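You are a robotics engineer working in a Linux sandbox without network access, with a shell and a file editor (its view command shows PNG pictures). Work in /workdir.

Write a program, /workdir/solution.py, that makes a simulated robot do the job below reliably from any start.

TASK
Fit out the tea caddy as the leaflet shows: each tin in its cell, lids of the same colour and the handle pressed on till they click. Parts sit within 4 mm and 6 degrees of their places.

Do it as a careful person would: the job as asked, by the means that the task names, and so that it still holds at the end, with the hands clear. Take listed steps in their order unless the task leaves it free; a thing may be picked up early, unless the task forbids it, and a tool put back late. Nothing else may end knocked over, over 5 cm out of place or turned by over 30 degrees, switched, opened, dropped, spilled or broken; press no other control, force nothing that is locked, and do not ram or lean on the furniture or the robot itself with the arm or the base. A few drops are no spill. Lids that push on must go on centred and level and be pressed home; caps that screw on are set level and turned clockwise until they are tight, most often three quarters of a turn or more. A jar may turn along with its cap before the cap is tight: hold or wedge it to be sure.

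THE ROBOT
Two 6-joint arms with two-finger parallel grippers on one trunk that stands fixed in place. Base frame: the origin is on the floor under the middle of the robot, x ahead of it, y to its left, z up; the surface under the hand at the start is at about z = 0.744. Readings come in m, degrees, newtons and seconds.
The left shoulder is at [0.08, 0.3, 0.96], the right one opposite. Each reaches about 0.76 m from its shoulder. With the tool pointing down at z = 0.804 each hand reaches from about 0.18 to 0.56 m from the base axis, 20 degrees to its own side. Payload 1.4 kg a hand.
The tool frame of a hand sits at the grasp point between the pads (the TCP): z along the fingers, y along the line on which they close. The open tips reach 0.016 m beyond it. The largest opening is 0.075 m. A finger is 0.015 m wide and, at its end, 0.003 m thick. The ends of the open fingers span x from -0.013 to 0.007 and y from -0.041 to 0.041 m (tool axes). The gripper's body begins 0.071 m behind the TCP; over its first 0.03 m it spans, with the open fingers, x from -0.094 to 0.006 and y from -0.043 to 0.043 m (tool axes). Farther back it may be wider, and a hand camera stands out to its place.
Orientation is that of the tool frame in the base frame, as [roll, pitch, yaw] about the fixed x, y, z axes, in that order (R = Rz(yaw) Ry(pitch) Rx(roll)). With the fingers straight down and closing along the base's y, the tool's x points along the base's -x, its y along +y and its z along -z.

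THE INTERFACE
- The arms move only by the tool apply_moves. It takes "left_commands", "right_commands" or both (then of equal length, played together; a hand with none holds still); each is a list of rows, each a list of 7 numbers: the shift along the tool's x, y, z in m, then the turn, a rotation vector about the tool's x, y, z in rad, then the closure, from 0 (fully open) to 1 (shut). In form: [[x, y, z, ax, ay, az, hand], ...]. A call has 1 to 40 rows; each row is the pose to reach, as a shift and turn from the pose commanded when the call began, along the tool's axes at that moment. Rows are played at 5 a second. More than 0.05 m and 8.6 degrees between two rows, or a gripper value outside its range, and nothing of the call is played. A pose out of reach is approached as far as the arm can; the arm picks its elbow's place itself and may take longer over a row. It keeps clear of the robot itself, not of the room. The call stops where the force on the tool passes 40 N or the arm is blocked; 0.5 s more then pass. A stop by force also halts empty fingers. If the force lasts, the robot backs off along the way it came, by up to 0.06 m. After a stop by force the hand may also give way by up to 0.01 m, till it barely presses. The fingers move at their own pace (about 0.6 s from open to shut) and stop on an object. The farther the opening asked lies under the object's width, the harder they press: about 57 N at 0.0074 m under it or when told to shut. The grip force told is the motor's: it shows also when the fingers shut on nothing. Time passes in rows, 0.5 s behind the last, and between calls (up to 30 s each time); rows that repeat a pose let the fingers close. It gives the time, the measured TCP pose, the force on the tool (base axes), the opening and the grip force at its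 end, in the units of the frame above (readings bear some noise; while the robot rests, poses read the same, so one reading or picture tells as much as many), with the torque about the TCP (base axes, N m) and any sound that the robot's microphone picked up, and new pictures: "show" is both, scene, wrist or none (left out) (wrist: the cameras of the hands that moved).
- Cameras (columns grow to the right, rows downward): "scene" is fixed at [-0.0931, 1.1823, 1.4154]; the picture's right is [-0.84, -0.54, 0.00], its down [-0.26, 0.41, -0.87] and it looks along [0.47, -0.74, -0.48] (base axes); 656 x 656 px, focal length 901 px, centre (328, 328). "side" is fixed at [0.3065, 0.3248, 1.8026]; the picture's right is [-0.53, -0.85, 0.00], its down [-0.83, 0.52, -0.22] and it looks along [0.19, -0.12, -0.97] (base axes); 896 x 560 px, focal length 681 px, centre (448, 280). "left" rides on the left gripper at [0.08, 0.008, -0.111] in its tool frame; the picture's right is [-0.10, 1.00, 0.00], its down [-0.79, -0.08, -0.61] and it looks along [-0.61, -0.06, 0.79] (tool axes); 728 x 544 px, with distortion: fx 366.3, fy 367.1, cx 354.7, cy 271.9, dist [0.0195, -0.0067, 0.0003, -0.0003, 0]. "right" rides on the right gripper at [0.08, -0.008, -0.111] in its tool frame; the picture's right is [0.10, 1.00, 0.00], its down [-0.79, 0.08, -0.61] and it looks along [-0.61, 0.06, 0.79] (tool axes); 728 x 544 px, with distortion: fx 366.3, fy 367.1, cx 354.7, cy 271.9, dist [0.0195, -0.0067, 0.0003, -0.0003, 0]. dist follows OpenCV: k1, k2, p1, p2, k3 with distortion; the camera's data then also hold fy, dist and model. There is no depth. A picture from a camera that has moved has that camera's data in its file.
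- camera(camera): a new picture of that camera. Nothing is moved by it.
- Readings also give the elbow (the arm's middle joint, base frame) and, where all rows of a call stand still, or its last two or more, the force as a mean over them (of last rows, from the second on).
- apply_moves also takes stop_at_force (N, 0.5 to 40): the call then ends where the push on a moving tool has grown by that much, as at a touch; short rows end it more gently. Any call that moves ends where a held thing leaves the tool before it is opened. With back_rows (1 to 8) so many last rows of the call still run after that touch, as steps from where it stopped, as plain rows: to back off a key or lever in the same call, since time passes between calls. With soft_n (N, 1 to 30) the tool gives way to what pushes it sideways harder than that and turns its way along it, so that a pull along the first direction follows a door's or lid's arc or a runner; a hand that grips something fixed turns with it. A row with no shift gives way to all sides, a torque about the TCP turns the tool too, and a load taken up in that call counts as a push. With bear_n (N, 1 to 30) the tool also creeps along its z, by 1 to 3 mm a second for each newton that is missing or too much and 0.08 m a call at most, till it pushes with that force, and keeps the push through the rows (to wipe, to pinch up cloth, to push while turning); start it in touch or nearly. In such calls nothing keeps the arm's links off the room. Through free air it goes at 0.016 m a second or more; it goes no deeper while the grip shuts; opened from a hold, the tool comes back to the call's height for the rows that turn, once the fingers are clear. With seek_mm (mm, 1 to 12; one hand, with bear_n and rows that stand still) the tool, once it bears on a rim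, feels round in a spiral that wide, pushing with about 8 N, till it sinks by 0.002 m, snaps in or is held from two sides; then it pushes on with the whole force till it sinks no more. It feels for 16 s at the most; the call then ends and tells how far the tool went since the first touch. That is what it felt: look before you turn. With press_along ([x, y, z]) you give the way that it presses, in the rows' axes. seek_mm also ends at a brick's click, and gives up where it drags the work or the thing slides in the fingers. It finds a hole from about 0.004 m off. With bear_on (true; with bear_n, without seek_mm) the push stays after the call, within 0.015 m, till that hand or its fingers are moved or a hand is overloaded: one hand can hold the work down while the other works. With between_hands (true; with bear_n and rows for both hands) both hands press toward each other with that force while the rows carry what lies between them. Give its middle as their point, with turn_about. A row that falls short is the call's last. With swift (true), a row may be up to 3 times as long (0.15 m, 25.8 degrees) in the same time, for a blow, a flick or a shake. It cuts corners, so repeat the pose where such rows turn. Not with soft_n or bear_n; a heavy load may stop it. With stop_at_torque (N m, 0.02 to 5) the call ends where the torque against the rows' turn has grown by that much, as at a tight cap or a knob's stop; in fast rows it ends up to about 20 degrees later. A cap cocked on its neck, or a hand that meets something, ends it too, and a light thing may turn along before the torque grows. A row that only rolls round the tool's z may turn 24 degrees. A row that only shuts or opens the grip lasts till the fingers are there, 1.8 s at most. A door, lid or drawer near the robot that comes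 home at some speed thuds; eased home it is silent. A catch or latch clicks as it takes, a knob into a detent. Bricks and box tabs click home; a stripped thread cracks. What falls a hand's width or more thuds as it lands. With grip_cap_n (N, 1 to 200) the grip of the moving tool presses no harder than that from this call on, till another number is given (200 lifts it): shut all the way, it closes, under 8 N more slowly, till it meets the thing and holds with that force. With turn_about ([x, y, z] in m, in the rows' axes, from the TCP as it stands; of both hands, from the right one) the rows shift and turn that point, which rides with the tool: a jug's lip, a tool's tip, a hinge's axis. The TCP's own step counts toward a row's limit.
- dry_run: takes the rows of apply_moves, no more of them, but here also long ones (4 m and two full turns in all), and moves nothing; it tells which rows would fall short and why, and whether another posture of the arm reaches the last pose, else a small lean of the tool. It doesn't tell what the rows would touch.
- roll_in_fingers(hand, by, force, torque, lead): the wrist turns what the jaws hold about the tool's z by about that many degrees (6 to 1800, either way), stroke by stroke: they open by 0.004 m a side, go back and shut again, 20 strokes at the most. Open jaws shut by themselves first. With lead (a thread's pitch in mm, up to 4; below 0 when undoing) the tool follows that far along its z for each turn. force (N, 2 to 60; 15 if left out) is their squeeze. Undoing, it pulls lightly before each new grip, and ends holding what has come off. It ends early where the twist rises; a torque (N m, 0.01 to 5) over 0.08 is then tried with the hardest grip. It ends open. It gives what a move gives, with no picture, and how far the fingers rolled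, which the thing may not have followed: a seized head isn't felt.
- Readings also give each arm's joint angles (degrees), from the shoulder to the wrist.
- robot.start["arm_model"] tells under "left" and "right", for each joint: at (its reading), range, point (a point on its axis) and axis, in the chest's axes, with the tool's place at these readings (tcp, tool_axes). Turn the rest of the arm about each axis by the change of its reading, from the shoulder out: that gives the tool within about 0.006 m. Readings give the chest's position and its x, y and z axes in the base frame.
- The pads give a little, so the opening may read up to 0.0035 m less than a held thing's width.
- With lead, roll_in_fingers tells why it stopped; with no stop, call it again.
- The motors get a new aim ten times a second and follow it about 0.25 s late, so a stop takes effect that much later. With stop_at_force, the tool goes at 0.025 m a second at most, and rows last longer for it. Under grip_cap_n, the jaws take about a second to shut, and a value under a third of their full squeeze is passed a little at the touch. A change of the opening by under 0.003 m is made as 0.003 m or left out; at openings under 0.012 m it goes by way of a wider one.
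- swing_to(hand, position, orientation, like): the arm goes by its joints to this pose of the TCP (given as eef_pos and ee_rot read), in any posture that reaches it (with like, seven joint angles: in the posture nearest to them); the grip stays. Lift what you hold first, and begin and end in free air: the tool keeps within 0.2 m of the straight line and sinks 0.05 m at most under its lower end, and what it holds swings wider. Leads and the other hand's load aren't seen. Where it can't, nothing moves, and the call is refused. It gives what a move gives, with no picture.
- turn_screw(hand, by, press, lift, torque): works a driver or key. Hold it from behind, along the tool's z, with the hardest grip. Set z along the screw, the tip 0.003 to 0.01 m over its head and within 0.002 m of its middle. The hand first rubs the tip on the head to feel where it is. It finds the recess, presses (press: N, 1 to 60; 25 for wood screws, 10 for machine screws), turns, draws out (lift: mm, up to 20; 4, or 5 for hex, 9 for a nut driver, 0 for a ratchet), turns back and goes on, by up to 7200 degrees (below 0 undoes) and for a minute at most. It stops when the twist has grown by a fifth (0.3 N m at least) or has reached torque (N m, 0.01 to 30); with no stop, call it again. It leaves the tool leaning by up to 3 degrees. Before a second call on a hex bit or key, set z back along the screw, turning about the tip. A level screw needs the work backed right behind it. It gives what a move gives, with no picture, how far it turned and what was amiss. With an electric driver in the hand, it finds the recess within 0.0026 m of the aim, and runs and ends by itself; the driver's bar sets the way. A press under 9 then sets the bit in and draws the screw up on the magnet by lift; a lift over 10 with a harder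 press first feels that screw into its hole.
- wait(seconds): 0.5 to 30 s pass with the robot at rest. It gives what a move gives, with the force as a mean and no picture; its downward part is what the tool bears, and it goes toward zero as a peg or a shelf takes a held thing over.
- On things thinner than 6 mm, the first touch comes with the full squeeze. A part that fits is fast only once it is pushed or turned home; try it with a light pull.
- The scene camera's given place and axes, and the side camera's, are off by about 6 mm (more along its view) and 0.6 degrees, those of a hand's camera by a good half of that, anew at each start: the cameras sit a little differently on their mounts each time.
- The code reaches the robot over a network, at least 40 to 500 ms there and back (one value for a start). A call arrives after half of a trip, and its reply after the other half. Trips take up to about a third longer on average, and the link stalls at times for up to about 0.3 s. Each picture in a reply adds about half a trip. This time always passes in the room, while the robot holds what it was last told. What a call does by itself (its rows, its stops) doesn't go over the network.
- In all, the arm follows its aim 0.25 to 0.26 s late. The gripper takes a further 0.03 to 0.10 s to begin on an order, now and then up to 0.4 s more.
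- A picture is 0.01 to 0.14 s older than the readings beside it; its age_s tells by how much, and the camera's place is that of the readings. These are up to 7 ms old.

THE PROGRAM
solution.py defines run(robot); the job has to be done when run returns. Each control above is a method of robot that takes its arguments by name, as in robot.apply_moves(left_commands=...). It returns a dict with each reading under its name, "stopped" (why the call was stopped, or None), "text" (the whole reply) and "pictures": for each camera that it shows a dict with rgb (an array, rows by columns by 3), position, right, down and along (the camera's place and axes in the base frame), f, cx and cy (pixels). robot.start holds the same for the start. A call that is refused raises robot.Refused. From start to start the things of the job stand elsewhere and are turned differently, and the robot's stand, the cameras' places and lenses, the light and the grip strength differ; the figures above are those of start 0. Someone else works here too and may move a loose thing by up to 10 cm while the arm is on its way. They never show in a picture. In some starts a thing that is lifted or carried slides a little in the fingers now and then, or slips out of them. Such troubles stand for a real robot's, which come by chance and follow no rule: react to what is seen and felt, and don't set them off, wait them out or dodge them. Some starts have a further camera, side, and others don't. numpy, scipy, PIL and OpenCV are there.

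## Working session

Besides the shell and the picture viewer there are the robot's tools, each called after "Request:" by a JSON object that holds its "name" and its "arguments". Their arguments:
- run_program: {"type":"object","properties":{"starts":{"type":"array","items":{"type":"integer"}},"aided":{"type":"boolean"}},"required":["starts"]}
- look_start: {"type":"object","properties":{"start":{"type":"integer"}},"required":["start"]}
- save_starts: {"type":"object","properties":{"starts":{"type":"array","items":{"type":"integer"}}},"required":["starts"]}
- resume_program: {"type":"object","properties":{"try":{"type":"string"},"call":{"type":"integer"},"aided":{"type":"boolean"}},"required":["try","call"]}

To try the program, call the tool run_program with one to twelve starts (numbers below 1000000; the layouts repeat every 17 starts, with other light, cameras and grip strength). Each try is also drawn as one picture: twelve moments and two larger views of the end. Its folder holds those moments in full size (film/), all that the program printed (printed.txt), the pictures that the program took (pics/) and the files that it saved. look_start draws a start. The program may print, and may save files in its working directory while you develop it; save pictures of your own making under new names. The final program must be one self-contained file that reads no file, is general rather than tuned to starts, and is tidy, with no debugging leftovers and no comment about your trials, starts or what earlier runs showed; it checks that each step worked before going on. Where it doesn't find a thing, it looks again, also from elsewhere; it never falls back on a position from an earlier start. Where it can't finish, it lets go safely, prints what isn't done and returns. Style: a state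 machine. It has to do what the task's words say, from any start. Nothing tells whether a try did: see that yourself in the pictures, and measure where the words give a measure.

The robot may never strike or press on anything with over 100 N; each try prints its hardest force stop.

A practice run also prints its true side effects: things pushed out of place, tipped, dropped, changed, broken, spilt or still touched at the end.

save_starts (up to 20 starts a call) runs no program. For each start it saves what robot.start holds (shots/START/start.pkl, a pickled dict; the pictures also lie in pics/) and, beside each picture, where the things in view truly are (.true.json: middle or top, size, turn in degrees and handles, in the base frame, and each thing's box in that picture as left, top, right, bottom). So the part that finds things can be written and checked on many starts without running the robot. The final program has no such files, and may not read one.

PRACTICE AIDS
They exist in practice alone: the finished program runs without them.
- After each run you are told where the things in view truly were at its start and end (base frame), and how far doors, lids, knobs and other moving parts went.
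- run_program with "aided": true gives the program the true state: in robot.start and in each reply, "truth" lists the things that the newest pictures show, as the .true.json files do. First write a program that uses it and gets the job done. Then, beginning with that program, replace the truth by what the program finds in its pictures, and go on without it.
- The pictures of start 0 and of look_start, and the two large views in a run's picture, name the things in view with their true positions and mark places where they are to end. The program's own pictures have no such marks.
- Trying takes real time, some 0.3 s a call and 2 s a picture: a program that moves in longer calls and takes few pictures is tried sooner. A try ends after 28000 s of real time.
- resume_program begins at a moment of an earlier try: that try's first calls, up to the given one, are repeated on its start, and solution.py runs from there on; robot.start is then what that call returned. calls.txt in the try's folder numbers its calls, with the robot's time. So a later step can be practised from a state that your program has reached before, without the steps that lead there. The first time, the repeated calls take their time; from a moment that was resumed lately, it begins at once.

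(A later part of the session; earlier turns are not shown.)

```bash
cd /workdir && cat src/f_arms.py && cat dev/tail.py
```

```text
# ---------------------------------------------------------------- moving the arms

FRICTION, FRICTION_PER_LEVER = np.array([[0.41, 0.1, 0.5, 0.72, 0.95, 0.76], [0, 1.35, 0.8, 2.5, 0, 0]]) * DEG
STIFFNESS = np.array([80, 80, 80, 10, 10, 10]) * 1000.0
WIDE_OPEN = 75.0
ROW_SHIFT, ROW_TURN, ROWS = 42.0, 7.5 * DEG, 40
LEAST_TURN = 0.02 * DEG
LEAST_STEP, RUN_UP = np.array([[0.08, 0.3, 0.6, 0.3, 0.3, 0.3], [0.7, 2, -1, 1, 1.2, 1.2]]) * DEG
ERROR_WEIGHTS = np.array([1, 1, 1, 30, 30, 60])
SWING, LIFT, PLANE, ALL = np.array([[1, 0, 0, 0, 0, 0], [0, 1, 0, 0, 0, 0], [0, 1, 1, 1, 0, 0], [1, 1, 1, 1, 1, 1]], bool)
CORRECTING = np.array([PLANE, SWING, PLANE, ALL, PLANE, ALL])
NO_EFFORT = np.zeros((2, 3))


class Setback(Exception):
    """A step didn't go as planned."""


def between(*postures):
    """A dense path through the postures."""
    legs = [np.linspace(a, b, 2 + int(np.abs(b - a).max() / (1.5 * DEG)))[1:] for a, b in zip(postures, postures[1:])]
    return np.vstack([postures[0], *legs])


def row_lengths(hand, path):
    """Each step's length, as a share of the longest row."""
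    tools = forward(hand, path)
    steps = to_vector(inv(tools[:-1]) @ tools[1:])
    return np.max([norm(steps[:, :3], axis=1) / ROW_SHIFT, norm(steps[:, 3:], axis=1) / ROW_TURN,
                   np.abs(np.diff(path, axis=0)).max(1) / (1.5 * ROW_TURN)], 0) + 1e-9


def paced(hand, path, speed):
    """Rows along a dense path that start and end gently."""
    along = np.r_[0, np.cumsum(row_lengths(hand, path))] / speed
    count = int(along[-1]) + 3
    pace = np.minimum(np.minimum(np.arange(1, count + 1), np.arange(count, 0, -1)), 3)
    return np.array([np.interp(np.cumsum(pace) / pace.sum() * along[-1], along, angles) for angles in path.T]).T


def ramp(hand, start, end):
    """As few rows as lead from one command to another."""
    return np.linspace(start, end, 2 + int(row_lengths(hand, np.array([start, end]))[0]))[1:]


class Arms:
    """Drives the soft joints, leading each by as much as its friction and its work hold it back."""

    def __init__(self, robot):
        self.robot, self.reply = robot, robot.start
        self.world = World(self.read_stance())
        self.command = {hand: self.joints(hand) for hand in HANDS}
        self.closure = dict.fromkeys(HANDS, 0.0)
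        self.bias = {hand: np.zeros(6) for hand in HANDS}
        self.extra_friction = {hand: np.zeros(6) for hand in HANDS}
        self.clicks = 0

    def read_stance(self):
        return {hand: (read_joints(self.reply, hand), round(self.reply[hand + "_width"] * 1000, 1)) for hand in HANDS}

    def joints(self, hand):
        return self.world.stance[hand][0]

    def opening(self, hand):
        return self.world.stance[hand][1]

    def note(self, reply):
        self.reply = reply
        self.clicks += reply["text"].count("snap") + reply["text"].count("click")
        self.world.take_stance(self.read_stance())

    def play(self, commands, hold=0, **options):
        """Sends rows of commanded joint angles and holds the last."""
        count = max(map(len, commands.values())) + hold
        for first in range(0, count, ROWS):
            rows, ends = {}, {}
            for hand, path in commands.items():
                part = np.array(path)[np.minimum(np.arange(first, min(first + ROWS, count)), len(path) - 1)]
                part = np.clip(part, LOWEST - 2.5 * DEG, HIGHEST + 2.5 * DEG)
                steps = to_vector(inv(forward(hand, self.command[hand])) @ forward(hand, part))
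                rows[hand + "_commands"] = [[*step[:3] / 1000, *step[3:], self.closure[hand]] for step in steps]
                ends[hand] = part[-1]
            self.note(self.robot.apply_moves(**{key: np.array(value).tolist() for key, value in rows.items()}, **options))
            self.command.update(ends)
            stop = self.reply["stopped"]
            if stop:
                for hand in commands:
                    self.regain(hand)
                raise Setback(stop)

    def regain(self, hand):
        """After a stop, commands the pose that the hand has got to."""
        self.command[hand] = self.joints(hand)
        with suppress(self.robot.Refused):
            self.note(self.robot.swing_to(hand=hand, position=list(self.reply[hand + "_eef_pos"]),
                                          orientation=list(self.reply[hand + "_ee_rot"]),
                                          like=list(self.reply[hand + "_joint angles"])))

    def pictures(self, hands, show):
        self.play({hand: ramp(hand, self.command[hand], self.led(hand, self.joints(hand), 0)) for hand in hands}, show=show)
        return [Picture(name, self.reply["pictures"][name]) for name in (*hands, *FIXED_CAMERAS) if name in self.reply["pictures"]]

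    def strain(self, hand, joints, effort):
        """How far the joints give under an effort: a point of the tool and the force that it exerts."""
        return torques(hand, joints + self.world.joint_error(hand, joints), *effort) / STIFFNESS

    def led(self, hand, joints, side, effort=NO_EFFORT):
        """The command that brings each joint to its angle, turning to the given side."""
        friction = FRICTION + self.extra_friction[hand] + FRICTION_PER_LEVER * np.abs(World.levers(hand, joints))
        return joints + self.bias[hand] + side * friction + self.strain(hand, joints, effort)

    def follow(self, paths, speed=1.0, learning=0.0, effort=NO_EFFORT):
        """Moves along dense paths of joint readings; in free air, the lag that is left tunes the lead."""
        commands, sides = {}, {}
        for hand, path in paths.items():
            side = [np.zeros(6)]
            for step in np.diff(path, axis=0):
                side.append(np.clip(side[-1] + step / LEAST_TURN, -1, 1))
            led = self.led(hand, path, np.array([side[1], *side[1:]]), effort)
            commands[hand] = np.vstack([ramp(hand, self.command[hand], led[0]), paced(hand, led, speed)])
            sides[hand] = np.trunc(side[-1])
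        self.play(commands, hold=1)
        for hand, path in paths.items():
            lag = learning / 2 * np.clip(path[-1] - self.joints(hand), -0.6 * DEG, 0.6 * DEG)
            self.bias[hand] += lag * np.abs(sides[hand])
            self.extra_friction[hand] += lag * sides[hand]

    def slopes(self, hand):
        """How each joint's turn moves the load, or else the tool: outward, sideways, up, and about those axes."""
        joints = self.joints(hand)
        place = self.world.pose((self.world.riders(hand) + [hand])[0])[:3, 3]
        frame = inv(shift(*place) @ turn("z", joints[0])) @ self.world.pose(hand)
        return ERROR_WEIGHTS[:, None] * adjoint(frame) @ jacobian(hand, joints)

    def shared_out(self, hand, steps, moving):
        """The steps of the moving joints alone that do most nearly the same."""
        slopes = self.slopes(hand)
        return steps @ (np.linalg.pinv(slopes * moving) @ slopes).T * moving

    def go(self, hand, tool, speed=0.3, **options):
        """Goes straight to a pose. A joint whose step would be lost in its friction stands still."""
        start, joints = self.world.pose(hand), self.joints(hand)
        motion = to_vector(inv(start) @ tool)
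        shares = np.linspace(0, 1, 2 + int(norm(motion[:3]) / 6))[:, None]
        path = self.world.joints_for(hand, start @ to_pose(shares * motion))
        if leeway(path[-1]) < -4.5 * DEG:
            raise Setback("out of reach")
        steps = self.shared_out(hand, path - path[0], np.abs(path - path[0]).max(0) > LEAST_STEP)
        side = np.sign(steps[-1] - steps[-2])
        self.follow({hand: joints + steps + shares * (np.abs(side) * self.world.slack[hand] + side * BACKLASH)}, speed, **options)

    def dip(self, hand, depth):
        """Lowers the hand with the shoulder alone, which adds no error of the other joints."""
        joints = self.joints(hand)
        self.follow({hand: between(joints, joints - LIFT * depth / self.slopes(hand)[2, 1])}, 0.1)

    def settle(self, hand, tool, tolerance, above=0.0):
        """Gets to a pose in free air, or to where a dip leads to it, and tells whether that took a move.

        The joints that are off back away and come in again, always from the same side, so that they lag alike.
        """
        for attempt in range(9):
            joints, slopes = self.joints(hand), self.slopes(hand)
            step = np.clip(self.world.joints_for(hand, tool), LOWEST, HIGHEST) - joints + LIFT * above / slopes[2, 1]
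            error = slopes @ step
            error -= slopes[:, 1] / slopes[2, 1] * np.clip(error[2], -above / 3, above / 3)
            moving = CORRECTING[np.abs(error) > tolerance * (1 + attempt / 8)].any(0)
            if not moving.any():
                break
            goal = joints + self.shared_out(hand, step, moving)
            self.follow({hand: between(joints, goal - moving * RUN_UP, goal)}, 0.2, 1 / min(1.4 + attempt, 3.5))
        return attempt > 0

    def push(self, hand, point, *forces):
        """Exerts one force after the other with a point of the tool."""
        rows, joints = [self.command[hand]], self.joints(hand)
        for force in forces:
            side = np.clip(self.strain(hand, joints, (point, force)) / (0.5 * DEG), -1, 1)
            rows += list(ramp(hand, rows[-1], self.led(hand, joints, side, (point, force))))
        self.play({hand: rows[1:]}, hold=2)

    def relax(self, hand):
        self.push(hand, *NO_EFFORT)

    def set_opening(self, hand, opening):
        """Takes effect with the hand's next rows."""
        self.closure[hand] = float(np.clip(1 - opening / WIDE_OPEN, 0, 1))

    def work_fingers(self, hand, opening):
        self.set_opening(hand, opening)
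        self.play({hand: [self.command[hand]]}, hold=3)


# ================================================================ dev only
import pickle as _pk, time as _tm, traceback as _tb, sys as _sys, builtins as _bi
np.set_printoptions(precision=1, suppress=True, linewidth=200)
_LOG = []; _N = [0]; _TXT = []; _J = []; _T = [0]
def say(*a):
    _TXT.append('[%d %.0f] ' % (_N[0], _T[0]) + ' '.join(('%.2f' % x) if isinstance(x, float) else str(x) for x in a))
def print(*a):
    say('PRINT', *a)
    if 'Not done' in a[0] or 'fitted out' in a[0]: _bi.print(a[0][:60], '| moves', _J[0].moves, 'setbacks', _J[0].setbacks)
class _Spy:
    def __init__(s, r): s._r = r; s.start = r.start; s.Refused = r.Refused; s._rec('start', {}, r.start)
    def _rec(s, f, kw, rep):
        rep = dict(rep); rep['pictures'] = {c: {k: v for k, v in d.items() if k != 'rgb'} for c, d in (rep.get('pictures') or {}).items()}
        _T[0] = rep.get('time_s', _T[0])
        _LOG.append(dict(n=_N[0], f=f, kw=kw, r=rep, by=_sys._getframe(4).f_code.co_name if f != 'start' else ''))
    def __getattr__(s, f):
        def call(*a, **kw):
            _snap()
            if _N[0] > 1200: raise RuntimeError('too many calls')
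            _N[0] += 1; rep = getattr(s._r, f)(*a, **kw); s._rec(f, kw, rep)
            snd = [l for l in rep['text'].split('\n') if l and not l.startswith(('time_s', 'left', 'right', 'chest', 'truth')) and 'png' not in l and 'icture' not in l]
            if rep.get('stopped') or snd: say('REPLY', rep.get('stopped'), str(snd)[:300])
            if _N[0] % 10 == 0: _dump(_N[0] % 200 == 0)
            return rep
        return call
def _state(w):
    return dict(bodies={n: (b.parent, b.pose) for n, b in w.bodies.items()}, spans=dict(w.spans), values=deepcopy(w.values), cov=w.covariance.astype(np.float64), stance=dict(w.stance), slack=deepcopy(w.slack))
def _snap():
    if _J:
        j = _J[0]; w = j.world
        _LOG[-1].update(cmd=dict(j.arms.command), poses={n: w.pose(n) for n in [*w.bodies, *HANDS]}, parents={n: b.parent for n, b in w.bodies.items()}, bias=deepcopy(j.arms.bias), fric=deepcopy(j.arms.extra_friction))
def _dump(full=True):
    if full: _pk.dump(_LOG, open('log.pkl', 'wb'))
    open('log.txt', 'w').write('\n'.join(_TXT) + '\n')
def _wrap(cls, name, before=None, after=None):
    f = getattr(cls, name)
    def g(s, *a, **k):
        if before: before(s, *a, **k)
        r = f(s, *a, **k)
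        if after: after(s, r, *a, **k)
        return r
    setattr(cls, name, g)
def _short(n): return ''.join(x[:2] if i == 0 else x[0].upper() for i, x in enumerate(n.split()))
def _mis(j):
    m = j.move
    if not m or m.name not in j.world.bodies: return ''
    r = inv(j.seat_pose()) @ j.world.pose(m.name)
    return '%s lean %s' % (j.misfit()[:1 if SHAPES[m.name].rings else 2].ravel(), r[:2, 2] / DEG) if norm(r[:3, 3]) < 70 else ''
def _chosen(j, r):
    m = j.move
    if r is State.REACH:
        g = j.seat_pose() @ m.handling.grips[0, 0]
        say('== MOVE', m.name, m.hand, '->', m.seat.parent, 'cost %.1f tilt %.0f' % (m.cost, np.arccos(-m.grip[2, 2]) / DEG), 'from', j.world.pose(m.name)[:2, 3].round(), 'to', j.seat_pose()[:2, 3].round())
def _pre(j, pics, *a, **k): _LOG[-1]['world'] = _state(j.world)
_wrap(Job, 'choose', after=_chosen)
_wrap(Job, 'study', _pre, lambda j, r, p, *a, **k: say('  look', ''.join(x.camera[0] for x in p), ' '.join(_short(n) for n in SHAPES if n in r and (not j.move or n in (j.move.name, j.move.seat.parent, 'caddy', 'rack'))), len(r), _mis(j)))
_wrap(Job, 'survey', after=lambda j, r: _pk.dump((j.ground.views, j.ground.votes), open('map.pkl', 'wb')))
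for _s in State:
    if _s.value not in ('choose', 'done'): _wrap(Job, _s.value, lambda j, s=_s: say(s.name))
def _err(A, hand, tool):
    _LOG[-1]['goal'] = tool; return A.slopes(hand) @ (A.world.joints_for(hand, tool) - A.joints(hand))
_S = [0]
_wrap(Arms, 'go', after=lambda A, r, hand, tool, *a, **k: say('  go', _err(A, hand, tool), _mis(_J[0])))
_wrap(Arms, 'settle', lambda *a, **k: _S.__setitem__(0, _N[0]), lambda A, r, hand, tool, *a, **k: say('  settle', _N[0] - _S[0], a[0], _err(A, hand, tool)))
_wrap(Arms, 'dip', after=lambda A, r, hand, d: say('  dip', _mis(_J[0])))
_wrap(Arms, 'push', after=lambda A, r, hand, p, *F: say('  push', np.array(F[-1]), 'felt', A.reply[hand + '_contact_force'], _mis(_J[0])))
_wrap(Arms, 'work_fingers', after=lambda A, r, hand, o: say('  fingers', o, A.opening(hand), A.reply.get(hand + '_grasp_force')))
def main(job): job.run()
def run(robot):
    job = Job(_Spy(robot)); _J.append(job)
    try: main(job)
    except Exception: say(_tb.format_exc()); _bi.print(_tb.format_exc()[-300:])
    finally: _snap(); _dump()
```

```bash
cd /workdir && cat src/h_strategy.py
```

```text
# ---------------------------------------------------------------- choosing the next move

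@dataclass
class Handling:
    """How a kind of thing is taken. The fingers close along the y of each of its sites, unless they only press."""
    width: float
    opening: float
    tilts: range
    offsets: tuple
    heights: tuple
    spins: int
    lift: float
    sites: tuple = (np.eye(4),)
    press: float = None
    dodge: tuple = (0, 0)
    squeeze: float = 0.0

    @cached_property
    def choices(self):
        return grid(range(len(self.sites)), self.tilts, self.offsets, self.heights).T

    @cached_property
    def turns(self):
        return turn("z", np.arange(self.spins) * 2 * np.pi / self.spins)

    @cached_property
    def grips(self):
        """The tool's poses on the thing, by turn and choice."""
        site, tilt, offset, height = self.choices
        tools = slanted(tilt * DEG) @ shift(*-PAD_POINT)
        tools = shift(offset, 0, height - carry(tools, FINGER_END)[..., 2].min(1)) @ tools
        return self.turns[:, None] @ np.array(self.sites)[site.astype(int)] @ tools

    @cached_property
    def takes(self):
        """The grips as they are made: in the rack, the hand shifts and leans away from what stands behind."""
        return shift(y=-self.dodge[0]) @ turn("x", self.dodge[1] * DEG) @ self.grips

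    @cached_property
    def costs(self):
        _, tilt, offset, height = self.choices
        return (tilt / 40) ** 2 + (offset / 50) ** 2 + (height - min(self.heights)) / 15

    @property
    def parting(self):
        """The opening that lets go."""
        return np.clip(self.width + 5, 13, self.opening)


ACROSS = turn("z", 90 * DEG)
WALLS = tuple(turn("z", k * 90 * DEG) @ shift(y=middle) for k, middle in enumerate((60.7, 95.7) * 2))
HANDLING = {
    DIVIDERS[0]: Handling(5, 24, range(-30, 51, 5), (-60, -48, -12, 0, 12, 48, 60), (22,), 2, 52, dodge=(3.5, 6)),
    **dict.fromkeys(DIVIDERS[1:], Handling(5, 22, range(-30, 51, 5), (-34, -27, -20, 20, 27, 34), (23,), 2, 52, dodge=(0, 3))),
    **dict.fromkeys(TINS, Handling(50, 72, range(-16, 81, 6), (0,), (46, 52), 36, 54, squeeze=46)),
    **dict.fromkeys(LIDS, Handling(51, 72, range(-16, 75, 5), (0,), (3,), 36, 28)),
    "handle": Handling(18, 40, range(-30, 51, 5), (-30, -15, 0, 15, 30), (GRIP_HEIGHT - 12,), 2, 34, dodge=(-2, 3)),
    "caddy": Handling(19, 40, range(-20, 61, 10), (-30, 0, 30), (24,), 1, 35, WALLS),
    "rack": Handling(70, 70, range(-5, 56, 5), (0,), (RACK_TOP + 2,), 1, 35, (shift(y=-62) @ ACROSS,), press=10)}
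RIGHTING = Handling(50, 68, range(-130, 131, 10), (0,), (30, 40), 36, 54, squeeze=46)
HOOKING = Handling(70, 70, range(10, 51, 5), (-4, 0, 4), (30,), 1, 35, (shift(y=-66) @ ACROSS,), press=0)


@dataclass
class Seat:
    """A thing's place on its parent: how deep it goes in, with how much play, and whether it clicks."""
    parent: str
    pose: np.ndarray
    depth: float = 0.0
    play: float = 5.0
    clicks: bool = False


@dataclass
class Move:
    name: str
    hand: str
    handling: Handling
    grip: np.ndarray
    seat: Seat
    cost: float


LID_SEAT, HANDLE_SEAT = 61.5, 23.5
STEPS = (*zip(DIVIDERS), TINS[:3], TINS[3:], LIDS, ("handle",))
PARKING_COST, SLIDING_COST = 3.0, 3.0


def leaflet(front):
    """Each part's seat; front is 1 if the caddy's label faces its -y, else -1."""
    return {DIVIDERS[0]: Seat("caddy", shift(z=FLOOR), RIM - FLOOR, 0.6),
            **{name: Seat("caddy", shift(side * PITCH / 2, 0, FLOOR) @ ACROSS, RIM - FLOOR, 0.6)
               for name, side in zip(DIVIDERS[1:], SIDES)},
            **{tin: Seat("caddy", shift(*front * cell, FLOOR), RIM - FLOOR, 2.0) for tin, cell in zip(TINS, CELLS.values())},
            **{lid: Seat(tin, shift(z=LID_SEAT), TIN_HEIGHT - LID_SEAT, 1.4, True) for lid, tin in zip(LIDS, TINS)},
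            "handle": Seat("caddy", shift(z=HANDLE_SEAT), RIM - HANDLE_SEAT, 0.7, True)}


def stretch(hand, points):
    """A cost for working far from the shoulder or very near it."""
    distance = norm(points[..., :2] - SHOULDER[hand][:2], axis=-1)
    return (np.maximum(distance - 470, 0) / 130) ** 3 + (np.maximum(300 - distance, 0) / 40) ** 2


def outline(name):
    shape = SHAPES[name]
    return Shape.sample(wires(box(*zip(shape.low[:2], shape.high[:2]), 0)))[:, :3]


def footprint_gap(name, poses, points):
    """How far the points are, seen from above, from a box-shaped thing in each of these poses."""
    shape, local = SHAPES[name], carry(inv(poses), points)
    return norm(np.maximum(np.maximum(shape.low - local, local - shape.high), 0)[..., :2], axis=-1)


class Strategy:
    """Picks the next move. Where a part is out of reach, it or the rack or the caddy is first brought nearer."""

    def __init__(self, planner):
        self.planner, self.world, self.ground = planner, planner.world, planner.ground
        self.seats = leaflet(1)
        self.goals, self.arranged = {}, False

    def handling(self, name):
        if name in TINS and lean(self.world.pose(name)) > 45 * DEG:
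            return RIGHTING
        return HOOKING if name == "rack" and DIVIDERS[-1] in self.world.riders(name) else HANDLING[name]

    def loose(self):
        return [name for name in self.world.riders("table") if name in TINS + LIDS]

    def places(self, names):
        return np.array([self.world.pose(name)[:3, 3] for name in names]).reshape(-1, 3)

    def in_caddy(self, name):
        seat = self.seats[name]
        return seat.pose if seat.parent == "caddy" else self.in_caddy(seat.parent) @ seat.pose

    def next_move(self, todo):
        rearranging = not self.arranged
        if rearranging:
            self.goals = self.arrangement(todo)
            self.arranged = not self.goals
        move = self.sliding(*next(iter(self.goals.items()))) if self.goals else None
        move = move or self.fitting(todo)
        if move or rearranging:
            return move
        self.arranged = False
        return self.next_move(todo)

    def fitting(self, todo):
        """The move for a part of the leaflet's next step, far seats first, or one that prepares it."""
        step = [name for name in next(step for step in STEPS if todo[0] in step) if name in todo]
        step.sort(key=lambda name: -(self.world.pose("caddy") @ self.in_caddy(name))[0, 3])
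        for name in step:
            move = self.best_move(name, [(self.seats[name], 0)])
            if move:
                return next(filter(None, map(self.parking, self.walled_in(move))), move)
        for name in step:
            move = self.unblocking(name, [(self.seats[name], 0)]) or (name in self.loose() and self.fetching(name))
            if move:
                return move
        return None

    def best_move(self, name, seats, ignoring=()):
        """The cheapest way to take a thing to one of the seats, each of which comes with a cost."""
        world, handling, moves = self.world, self.handling(name), []
        dodged = set(world.riders("rack")) - {name} if name in world.riders("rack") else ()
        for hand in HANDS:
            taking = self.planner.pose_costs(hand, world.pose(name) @ handling.takes, handling.opening, handling.lift,
                                             (*dodged, *ignoring)) + handling.costs
            usable = np.flatnonzero(np.isfinite(taking).any(0))
            for seat, extra in seats:
                if taking.min() + extra >= min([move.cost for move in moves], default=np.inf):
                    break
                giving = self.planner.pose_costs(hand, world.pose(seat.parent) @ seat.pose @ handling.grips[:, usable],
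                                                 handling.parting, handling.lift, (name, *world.riders(name), *ignoring))
                costs = taking[:, usable].min(0) + giving.min(0) + extra
                best = costs.argmin()
                if np.isfinite(costs[best]):
                    grip = handling.takes[taking[:, usable[best]].argmin(), usable[best]]
                    turned = replace(seat, pose=seat.pose @ handling.turns[giving[:, best].argmin()])
                    moves.append(Move(name, hand, handling, grip, turned, costs[best]))
        return min(moves, key=lambda move: move.cost, default=None)

    def redirected(self, move, seats):
        """The move to the first of the seats that the hand can bring its load to as it holds it."""
        handling, grip = move.handling, inv(self.world.bodies[move.name].pose)
        for seat in seats:
            costs = self.planner.pose_costs(move.hand, self.world.pose(seat.parent) @ seat.pose @ handling.turns @ grip,
                                            handling.parting, handling.lift, (move.name,))
            if np.isfinite(costs.min()):
                return replace(move, seat=replace(seat, pose=seat.pose @ handling.turns[costs.argmin()]))
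        return None

    def unblocking(self, name, seats):
        """A move that parks a tin or lid which keeps the hand from taking a thing to one of the seats."""
        others = [other for other in self.loose() if other != name]
        move = self.best_move(name, seats, others)
        if move is None:
            return None
        joints = self.world.joints_for(move.hand, self.world.pose(name) @ move.grip)
        for other in others:
            gap, points = hand_clearance(self.world, move.hand, joints, move.handling.opening, set(SHAPES) - {other})
            aside = gap < 1 and self.best_move(other, self.spots(other, keep_off=points))
            if aside:
                return aside
        return None

    def walled_in(self, move):
        """The far things that no hand could take any more after this move."""
        trial = self.world.copy()
        trial.put(move.name, move.seat.parent, move.seat.pose, spread())

        def within_reach(world, name):
            handling, planner = HANDLING[name], Planner(world, self.ground)
            return any(np.isfinite(planner.pose_costs(hand, world.pose(name) @ handling.grips, handling.opening,
                                                      handling.lift)).any() for hand in HANDS)

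        return [name for name in self.loose() if name != move.name
                and min(stretch(hand, self.places([name])[0]) for hand in HANDS) > 1
                and not within_reach(trial, name) and within_reach(self.world, name)]

    def parking(self, name, nearer=False):
        spots = self.spots(name, nearer)
        return self.best_move(name, spots) or self.unblocking(name, spots)

    def fetching(self, name):
        """A move that brings a thing nearer; a toppled tin is stood up, or laid down so that it can be."""
        if self.handling(name) is not RIGHTING:
            return self.parking(name, True)
        beds = []
        for (spot, cost), hand in product(self.spots(name), HANDS):
            way = (SHOULDER[hand] - spot.pose[:3, 3])[:2]
            if norm(way) < 400:
                beds.append((Seat("table", spot.pose @ turn("z", np.arctan2(way[1], way[0])) @ shift(-15) @ TOPPLED), cost))
        return self.parking(name) or self.best_move(name, beds) or self.unblocking(name, beds)

    def spots(self, name, nearer=False, keep_off=()):
        """Free places on the table for a tin or lid, the best first."""
        world, here = self.world, self.places([name])
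        cells = self.ground.cells[self.ground.room(self.ground.cells) > 35]
        points = np.vstack([here, carry(world.pose("table"), np.c_[cells, np.full(len(cells), 5)])])
        cell = (self.goals.get("caddy", world.pose("caddy")) @ self.in_caddy(name))[:3, 3]
        onward = np.min([stretch(hand, points) + stretch(hand, cell) for hand in HANDS], 0)
        gap = world.clearance(points, [other for other in world.riders("table") if other != name], 80)
        for thing, goal in self.goals.items():
            gap = np.minimum(gap, self.sweep_gap(thing, goal, points) - 8)
        for point in keep_off:
            gap = np.minimum(gap, norm((points - point)[:, :2], axis=1) - 25)
        costs = onward + norm(points - here, axis=1) / 300 + 3 * np.exp((38 - gap) / 8)
        costs[(gap < 38) | (nearer & (onward > onward[0] - 0.2))] = np.inf
        spots = []
        while len(spots) < 20 and np.isfinite(costs.min()):
            spots.append((Seat("table", shift(*points[costs.argmin(), :2])), costs.min()))
            costs[norm(points - points[costs.argmin()], axis=1) < 35] = np.inf
        return spots

    def sweep_gap(self, name, goals, points):
        start = self.world.pose(name)
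        motion = to_vector(inv(start) @ goals)
        return np.min([footprint_gap(name, start @ to_pose(share * motion), points) for share in (0.25, 0.5, 0.75, 1)], 0)

    def in_the_way(self, name, goals):
        """Which of the loose things a slide to each goal would come too near."""
        places = self.places(self.loose())
        return self.sweep_gap(name, goals, places) < np.minimum(footprint_gap(name, self.world.pose(name), places) - 2, 33)

    def sliding(self, name, goal):
        blockers = np.array(self.loose())[self.in_the_way(name, goal)].tolist()
        if blockers:
            return next(filter(None, map(self.parking, blockers)), None)
        seats = [(Seat("table", inv(self.world.pose("table")) @ goal), 0)]
        return self.best_move(name, seats) or self.unblocking(name, seats)

    def restoring(self, name, home):
        """The slide that takes a thing back to where it stood, unless it is still near there."""
        way = (self.world.bodies[name].pose - home)[:3, 3]
        seats = [(Seat("table", shift(*short * unit(way)) @ home), short / 10) for short in range(0, 31, 10)]
        return self.best_move(name, seats) if norm(way) > 40 else None

    def reach_costs(self, name, poses, taking=False):
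        """For each pose of a thing, the cost of the postures for each hand and grip."""
        handling, costs = self.handling(name), []
        for hand in HANDS:
            tools = poses[:, None, None] @ (handling.takes if taking else handling.grips)
            low, high = (posture_cost(self.world.joints_for(hand, shift(z=z) @ tools)) for z in (0, handling.lift))
            costs.append(np.maximum(low, high).min(1) + handling.costs / 2)
        return np.hstack(costs)

    def slides(self, name, poses):
        """Of these poses, the present one and those to which a thing can be slid, with their costs."""
        start = self.world.pose(name)
        rims = carry(poses, outline(name))
        costs = SLIDING_COST + norm(rims - carry(start, outline(name)), axis=-1).mean(1) / 100
        costs += 0.3 * (self.ground.room(rims) == 0).sum(1)
        poses, costs = poses[costs < 12], costs[costs < 12]
        costs += (self.reach_costs(name, poses) + self.reach_costs(name, start[None])).min(1)
        return np.vstack([start[None], poses[np.isfinite(costs)]]), np.r_[0, costs[np.isfinite(costs)]]

    def arrangement(self, todo):
        """Where the caddy and the rack have to be slid, if at all, for the least work in all."""
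        caddy, rack = self.world.pose("caddy"), self.world.pose("rack")
        x, y, yaw = grid(range(-220, 41, 20), range(-160, 161, 20), (-24, -12, 0, 12, 24)).T
        caddies, rack_rim = shift(x, y) @ caddy @ turn("z", yaw * DEG), carry(rack, outline("rack"))
        margin = min(footprint_gap("caddy", caddy, rack_rim).min() - 1, 12)
        caddies, caddy_costs = self.slides("caddy", caddies[self.sweep_gap("caddy", caddies, rack_rim).min(1) > margin])
        racks, rack_costs = self.slides("rack", rack @ shift(y=-np.arange(20, 300, 10)))
        gaps = footprint_gap("caddy", caddies[:, None], carry(racks, outline("rack"))).min(-1)
        costs = np.where(np.minimum.accumulate(gaps, 1) > margin, caddy_costs[:, None] + rack_costs, np.inf)
        blocked = self.in_the_way("caddy", caddies)[:, None] | self.in_the_way("rack", racks)
        for name in todo:
            seats = caddies @ self.in_caddy(name)
            if name in self.world.riders("rack"):
                taking = self.reach_costs(name, racks @ self.world.bodies[name].pose, taking=True)
                costs += np.minimum((self.reach_costs(name, seats)[:, None] + taking).min(-1), 40)
            elif name in self.loose():
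                giving = np.array([stretch(hand, seats[:, None, :3, 3]) for hand in HANDS])
                taking = np.array([stretch(hand, self.places([name])[None]) for hand in HANDS])
                parked = giving.min(0) + PARKING_COST
                direct = np.minimum((giving + taking).min(0) - taking.min(), parked)
                costs += np.where(blocked[..., self.loose().index(name)], parked, direct)
        best = np.unravel_index(costs.argmin(), costs.shape)
        return {name: poses[k] for name, poses, k in zip(("caddy", "rack"), (caddies, racks), best) if k}
```

```bash
cd /workdir && cat src/d_world.py
```

```text
# ---------------------------------------------------------------- what is where

def spread(x=0.0, y=0.0, z=0.0, roll=0.0, pitch=0.0, yaw=0.0):
    """The covariance for standard deviations in millimetres and degrees."""
    return np.diag(np.array([x, y, z, roll * DEG, pitch * DEG, yaw * DEG]) ** 2)


def level(pose, covariance):
    """A covariance that is given in level axes, in those of a body with this pose."""
    axes = adjoint(inv(pose) @ shift(*pose[:3, 3]))
    return axes @ covariance @ axes.T


JOINT_OFFSET, OFFSET_DOUBT = np.array([[0, 0.26, 0, 0, 0, 0], [0.5, 0.35, 0.3, 2.5, 2, 2]]) * DEG
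JOINT_SAG, SAG_DOUBT = np.array([[0, 0.35, -0.1, 2.26, 0, 0], [0, 0.25, 0.2, 0.45, 0, 0]]) * DEG
BACKLASH, PLAY_DOUBT = np.array([[0.18, 0.05, 0.02, 0.05, 0.08, 0.07], [0.09, 0.05, 0.05, 0.09, 0.13, 0.07]]) * DEG
BASE_PITCH, BASE_DOUBT = -0.66 * DEG, spread(3, 3, 2.5, 0.25, 0.35)
BASE_PER_WRIST_OFFSET = 245.0
MODEL_ERROR = spread(0.12, 0.12, 0.12, 0.08, 0.08, 0.08)


@dataclass
class Body:
    parent: str
    pose: np.ndarray
    shape: Shape


@dataclass
class Match:
    """A shape fitted to a picture: its pose before the camera and how firmly the picture tells that."""
    score: float = 0.0
    share: float = 0.0
    extent: float = 0.0
    surprise: float = 0.0
    pose: np.ndarray = None
    information: np.ndarray = None
    pull: np.ndarray = None


class World:
    """A Kalman filter over the arms' errors, the cameras' mounts and the poses of the things."""

    def __init__(self, stance):
        self.bodies, self.spans, self.values, self.covariance = {}, {}, {}, np.zeros((0, 0))
        self.stance = dict(stance)
        self.slack = {hand: np.zeros(6) for hand in HANDS}
        for hand in HANDS:
            for name, value, doubt in (("offset", JOINT_OFFSET, OFFSET_DOUBT), ("sag", JOINT_SAG, SAG_DOUBT),
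                                       ("play", np.zeros(6), PLAY_DOUBT)):
                self.values[f"{hand} {name}"] = value.copy()
                self.forget(f"{hand} {name}", np.diag(doubt ** 2))
            self.put(hand + " base", None, shift(*SHOULDER[hand]) @ turn("y", BASE_PITCH), BASE_DOUBT)
            self.put(hand + " gripper", hand, np.eye(4), spread(), gripper_shape(stance[hand][1]))
            coupling = np.eye(len(self.covariance))
            coupling[self.spans[hand + " base"].start, self.spans[hand + " offset"].start + 3] = BASE_PER_WRIST_OFFSET
            self.covariance = coupling @ self.covariance @ coupling.T

    def copy(self):
        return deepcopy(self, {id(body.shape): body.shape for body in self.bodies.values()})

    def forget(self, name, covariance):
        if name not in self.spans:
            self.spans[name] = slice(len(self.covariance), len(self.covariance) + 6)
            self.covariance = np.pad(self.covariance, (0, 6))
        span = self.spans[name]
        self.covariance[span] = self.covariance[:, span] = 0
        self.covariance[span, span] = covariance

    def loosen(self, name, covariance):
        self.covariance[self.spans[name], self.spans[name]] += covariance

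    def put(self, name, parent, pose, covariance, shape=None):
        known = self.bodies.get(name)
        self.bodies[name] = Body(parent, pose, shape or (known and known.shape))
        self.forget(name, covariance)

    def attach(self, name, parent):
        """Lets a body ride with another one from now on."""
        pose, slopes = self.relation(parent, name)
        change = np.eye(len(self.covariance))
        change[self.spans[name]] = slopes
        self.covariance = change @ self.covariance @ change.T
        self.bodies[name].parent, self.bodies[name].pose = parent, pose

    def riders(self, parent):
        return [name for name, body in self.bodies.items() if body.parent == parent and name in SHAPES]

    def take_stance(self, stance):
        """Follows the arms to their joint angles and openings; a joint's play is drawn anew as it turns."""
        for hand, (joints, opening) in stance.items():
            span = self.spans[hand + " play"]
            change = joints - self.stance[hand][0]
            kept = np.exp(-np.abs(change) / (2 * DEG))
            self.slack[hand] = np.clip(self.slack[hand] - change, -BACKLASH, BACKLASH)
            self.values[hand + " play"] *= kept
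            self.covariance[span] *= kept[:, None]
            self.covariance[:, span] *= kept
            self.loosen(hand + " play", np.diag(PLAY_DOUBT ** 2 * (1 - kept ** 2)))
            if opening != self.stance[hand][1]:
                self.bodies[hand + " gripper"].shape = gripper_shape(opening)
        self.stance = dict(stance)

    @staticmethod
    def levers(hand, joints):
        *poses, tool = links(hand, joints)
        outward = poses[0][..., :2, 0]
        weight = (tool @ shift(-44, 0, -100))[..., :2, 3]
        return np.stack([((weight - pose[..., :2, 3]) * outward).sum(-1) / 400 for pose in poses], -1)

    def joint_error(self, hand, joints):
        """What the true joint angles have beyond their readings."""
        offset, play, sag = (self.values[f"{hand} {name}"] for name in ("offset", "play", "sag"))
        return offset + play + self.slack[hand] + sag * self.levers(hand, joints)

    def base_error(self, hand):
        return self.bodies[hand + " base"].pose @ shift(*-SHOULDER[hand])

    def tool_at(self, hand, joints):
        """Where the tool truly is at these readings."""
        return self.base_error(hand) @ forward(hand, joints + self.joint_error(hand, joints))

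    def joints_for(self, hand, tool):
        """The readings at which the tool truly has this pose."""
        true = inverse(hand, inv(self.base_error(hand)) @ tool)
        return true - self.joint_error(hand, true - self.joint_error(hand, true))

    def locate(self, name):
        """A body's pose, and its motion in its own axes for a change of each unknown."""
        slopes = np.zeros((6, len(self.covariance)))
        if name is None:
            return np.eye(4), slopes
        if name in HANDS:
            joints = self.stance[name][0]
            true = joints + self.joint_error(name, joints)
            slopes[:, self.spans[name + " offset"]] = slopes[:, self.spans[name + " play"]] = arm = jacobian(name, true)
            slopes[:, self.spans[name + " sag"]] = arm * self.levers(name, joints)
            slopes[:, self.spans[name + " base"]] = adjoint(inv(forward(name, true)) @ shift(*SHOULDER[name]))
            return self.tool_at(name, joints), slopes
        body = self.bodies[name]
        parent, slopes = self.locate(body.parent)
        slopes = adjoint(inv(body.pose)) @ slopes
        slopes[:, self.spans[name]] += np.eye(6)
        return parent @ body.pose, slopes

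    def pose(self, name):
        if name is None:
            return np.eye(4)
        if name in HANDS:
            return self.tool_at(name, self.stance[name][0])
        return self.pose(self.bodies[name].parent) @ self.bodies[name].pose

    def relation(self, frame, name):
        (origin, origin_slopes), (pose, slopes) = self.locate(frame), self.locate(name)
        relative = inv(origin) @ pose
        return relative, slopes - adjoint(inv(relative)) @ origin_slopes

    def doubt(self, frame, name):
        slopes = self.relation(frame, name)[1]
        return slopes @ self.covariance @ slopes.T

    def clearance(self, points, names, limit):
        """The distance, up to a limit, from each point to the nearest of these bodies."""
        gaps, limit = np.zeros(points.shape[:-1]) + limit, np.reshape(limit, (-1, 1))
        for name in names:
            shape, pose = self.bodies[name].shape, self.pose(name)
            corners = carry(pose, box(*zip(shape.low, shape.high)))
            near = ((points > corners.min(0) - limit) & (points < corners.max(0) + limit)).all(-1)
            if near.any():
                gaps[near] = np.minimum(gaps[near], shape.distance(carry(inv(pose), points[near])))
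        return gaps

    def in_sight(self, picture, points, ignoring=None):
        """Which points lie in the picture with no body or arm before them."""
        camera = self.pose(picture.camera)
        eye, seen = camera[:3, 3], picture.shows(carry(inv(camera), points))
        sight, distance = unit(points - eye), norm(points - eye, axis=1, keepdims=True)
        for hand in HANDS:
            if self.bodies[picture.camera].parent != hand:
                centres, radii = spheres(hand, self.stance[hand][0], ARM_SPHERES)
                nearest = eye + np.clip(sight @ (centres - eye).T, 0, distance)[..., None] * sight[:, None]
                seen &= (norm(nearest - centres, axis=2) > radii).all(1)
        for name, body in self.bodies.items():
            if body.shape and name != ignoring and seen.any():
                pose = self.pose(name)
                middle = carry(pose, [body.shape.middle])[0] - eye
                near = seen & (middle @ middle - (sight @ middle) ** 2 < (body.shape.radius + 2) ** 2)
                if near.any():
                    local = carry(inv(pose), np.vstack([eye, points[near]]))
                    seen[near] = ~body.shape.hides(local[1:], local[0], 1.0 if "gripper" in name else 0.3)
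        return seen

    def visible_edges(self, picture, name, motion):
        """The edges in sight if the body had moved so, and their share of those that face the camera."""
        shape, pose = self.bodies[name].shape, self.pose(name) @ to_pose(motion)
        eye = (inv(pose) @ self.pose(picture.camera))[:3, 3]
        edges = shape.edges(eye)
        edges = edges[~shape.hides(edges[:, :3], eye, -0.3)]
        seen = self.in_sight(picture, carry(pose, edges[:, :3]), name)
        return edges[seen], seen.sum() / max(len(seen), 1)

    def match(self, picture, name, slack=0):
        """Fits a body to a picture within what is known of its pose, widened by the slack."""
        pose, covariance = self.relation(picture.camera, name)[0], self.doubt(picture.camera, name) + MODEL_ERROR + slack
        edges, share = self.visible_edges(picture, name, np.zeros(6))
        if len(edges) < 12:
            return Match(share=share)
        matches = [self.refine(picture, name, pose, covariance, motion)
                   for motion in likely_motions(picture, pose, covariance, edges)]
        return max(matches, key=lambda match: match.score - 0.002 * match.surprise)

    def refine(self, picture, name, pose, covariance, motion):
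        edges, share = self.visible_edges(picture, name, motion)
        if len(edges) < 12:
            return Match(share=share)
        prior, nudges = inv(covariance), np.vstack([np.zeros(6), np.diag([1e-2] * 3 + [1e-4] * 3)])
        for reach in (5, 3, 2, 1.5):
            pixels, normals, scale = picture.trace(pose @ to_pose(motion), edges)
            distance, contrast = picture.nearest_edges(pixels, normals, reach)
            length = np.minimum(scale * EDGE_SPACING / 5, 1)
            moved = picture.project(carry(pose @ to_pose(motion) @ to_pose(nudges), edges[:, :3]))
            slopes = ((moved[1:] - moved[0]) * normals).sum(-1).T / np.diag(nudges[1:])
            misfit = distance
            for _ in range(4):
                weights = length * np.clip((contrast - 5) / 25, 0, 1) / (1 + (2 * misfit / reach) ** 2) ** 2 / 0.6 ** 2
                information = slopes.T @ (slopes * weights[:, None])
                step = solve(information + prior, slopes.T @ (weights * distance) - prior @ motion)
                misfit = distance - slopes @ step
            motion = to_vector(to_pose(motion) @ to_pose(step))
        support = picture.support((pixels + distance[:, None] * normals)[None], normals[None], 0)[0]
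        agreement = np.minimum(2.5 * support, 1) / (1 + misfit ** 4)
        score = (agreement * length).sum() / (length.sum() + 2)
        return Match(score, share, length.sum(), motion @ prior @ motion, pose @ to_pose(motion), information,
                     slopes.T @ (weights * misfit))

    def absorb(self, picture, name, match):
        total = np.zeros(len(self.covariance))
        for _ in range(3):
            pose, slopes = self.relation(picture.camera, name)
            motion = to_vector(inv(pose) @ match.pose)
            shared = self.covariance @ slopes.T
            gain = shared @ inv(np.eye(6) + match.information @ (slopes @ shared + MODEL_ERROR))
            change = gain @ (match.information @ (motion + slopes @ total) + match.pull) - total
            total += change
            for key, value in self.values.items():
                value += change[self.spans[key]]
            for key, body in self.bodies.items():
                body.pose = body.pose @ to_pose(change[self.spans[key]])
            if norm(motion[:3]) < 2:
                break
        self.covariance -= gain @ match.information @ shared.T
        self.covariance = (self.covariance + self.covariance.T) / 2


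def likely_motions(picture, pose, covariance, edges):
    """A coarse-to-fine search for the motions that bring a body's edges onto the picture's."""
    edges = edges[::1 + len(edges) // 130]
    root, prior = np.linalg.cholesky(covariance), inv(covariance)
    pixels = picture.project(carry(pose @ to_pose(np.vstack([np.zeros(6), root.T])), edges[:, :3]))
    blur = np.sqrt(np.median(((pixels[1:] - pixels[0]) ** 2).sum((0, 2))))
    best, width = np.zeros((1, 6)), 1.3
    if blur < 1.5:
        return best
    top = int(np.clip(np.log2(blur / 1.5), 0, 3))
    for level in (top, *range(top, -1, -1)):
        motions = np.vstack([best, np.resize(best, (300, 6)) + width * RANDOM.normal(size=(300, 6)) @ root.T])
        pixels, normals, _ = picture.trace(pose @ to_pose(motions), edges)
        scores = picture.support(pixels, normals, level).mean(1) - 0.002 * (motions @ prior * motions).sum(1)
        kept = []
        while len(kept) < 8 and np.isfinite(scores.max()):
            kept.append(scores.argmax())
            scores[np.abs(pixels[:, ::8] - pixels[kept[-1], ::8]).mean((1, 2)) < 0.7 * 2 ** level] = -np.inf
        best, width = motions[kept], min(0.6, 1.5 * 2 ** level / blur)
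    return np.vstack([best[:2], np.zeros(6)])
```

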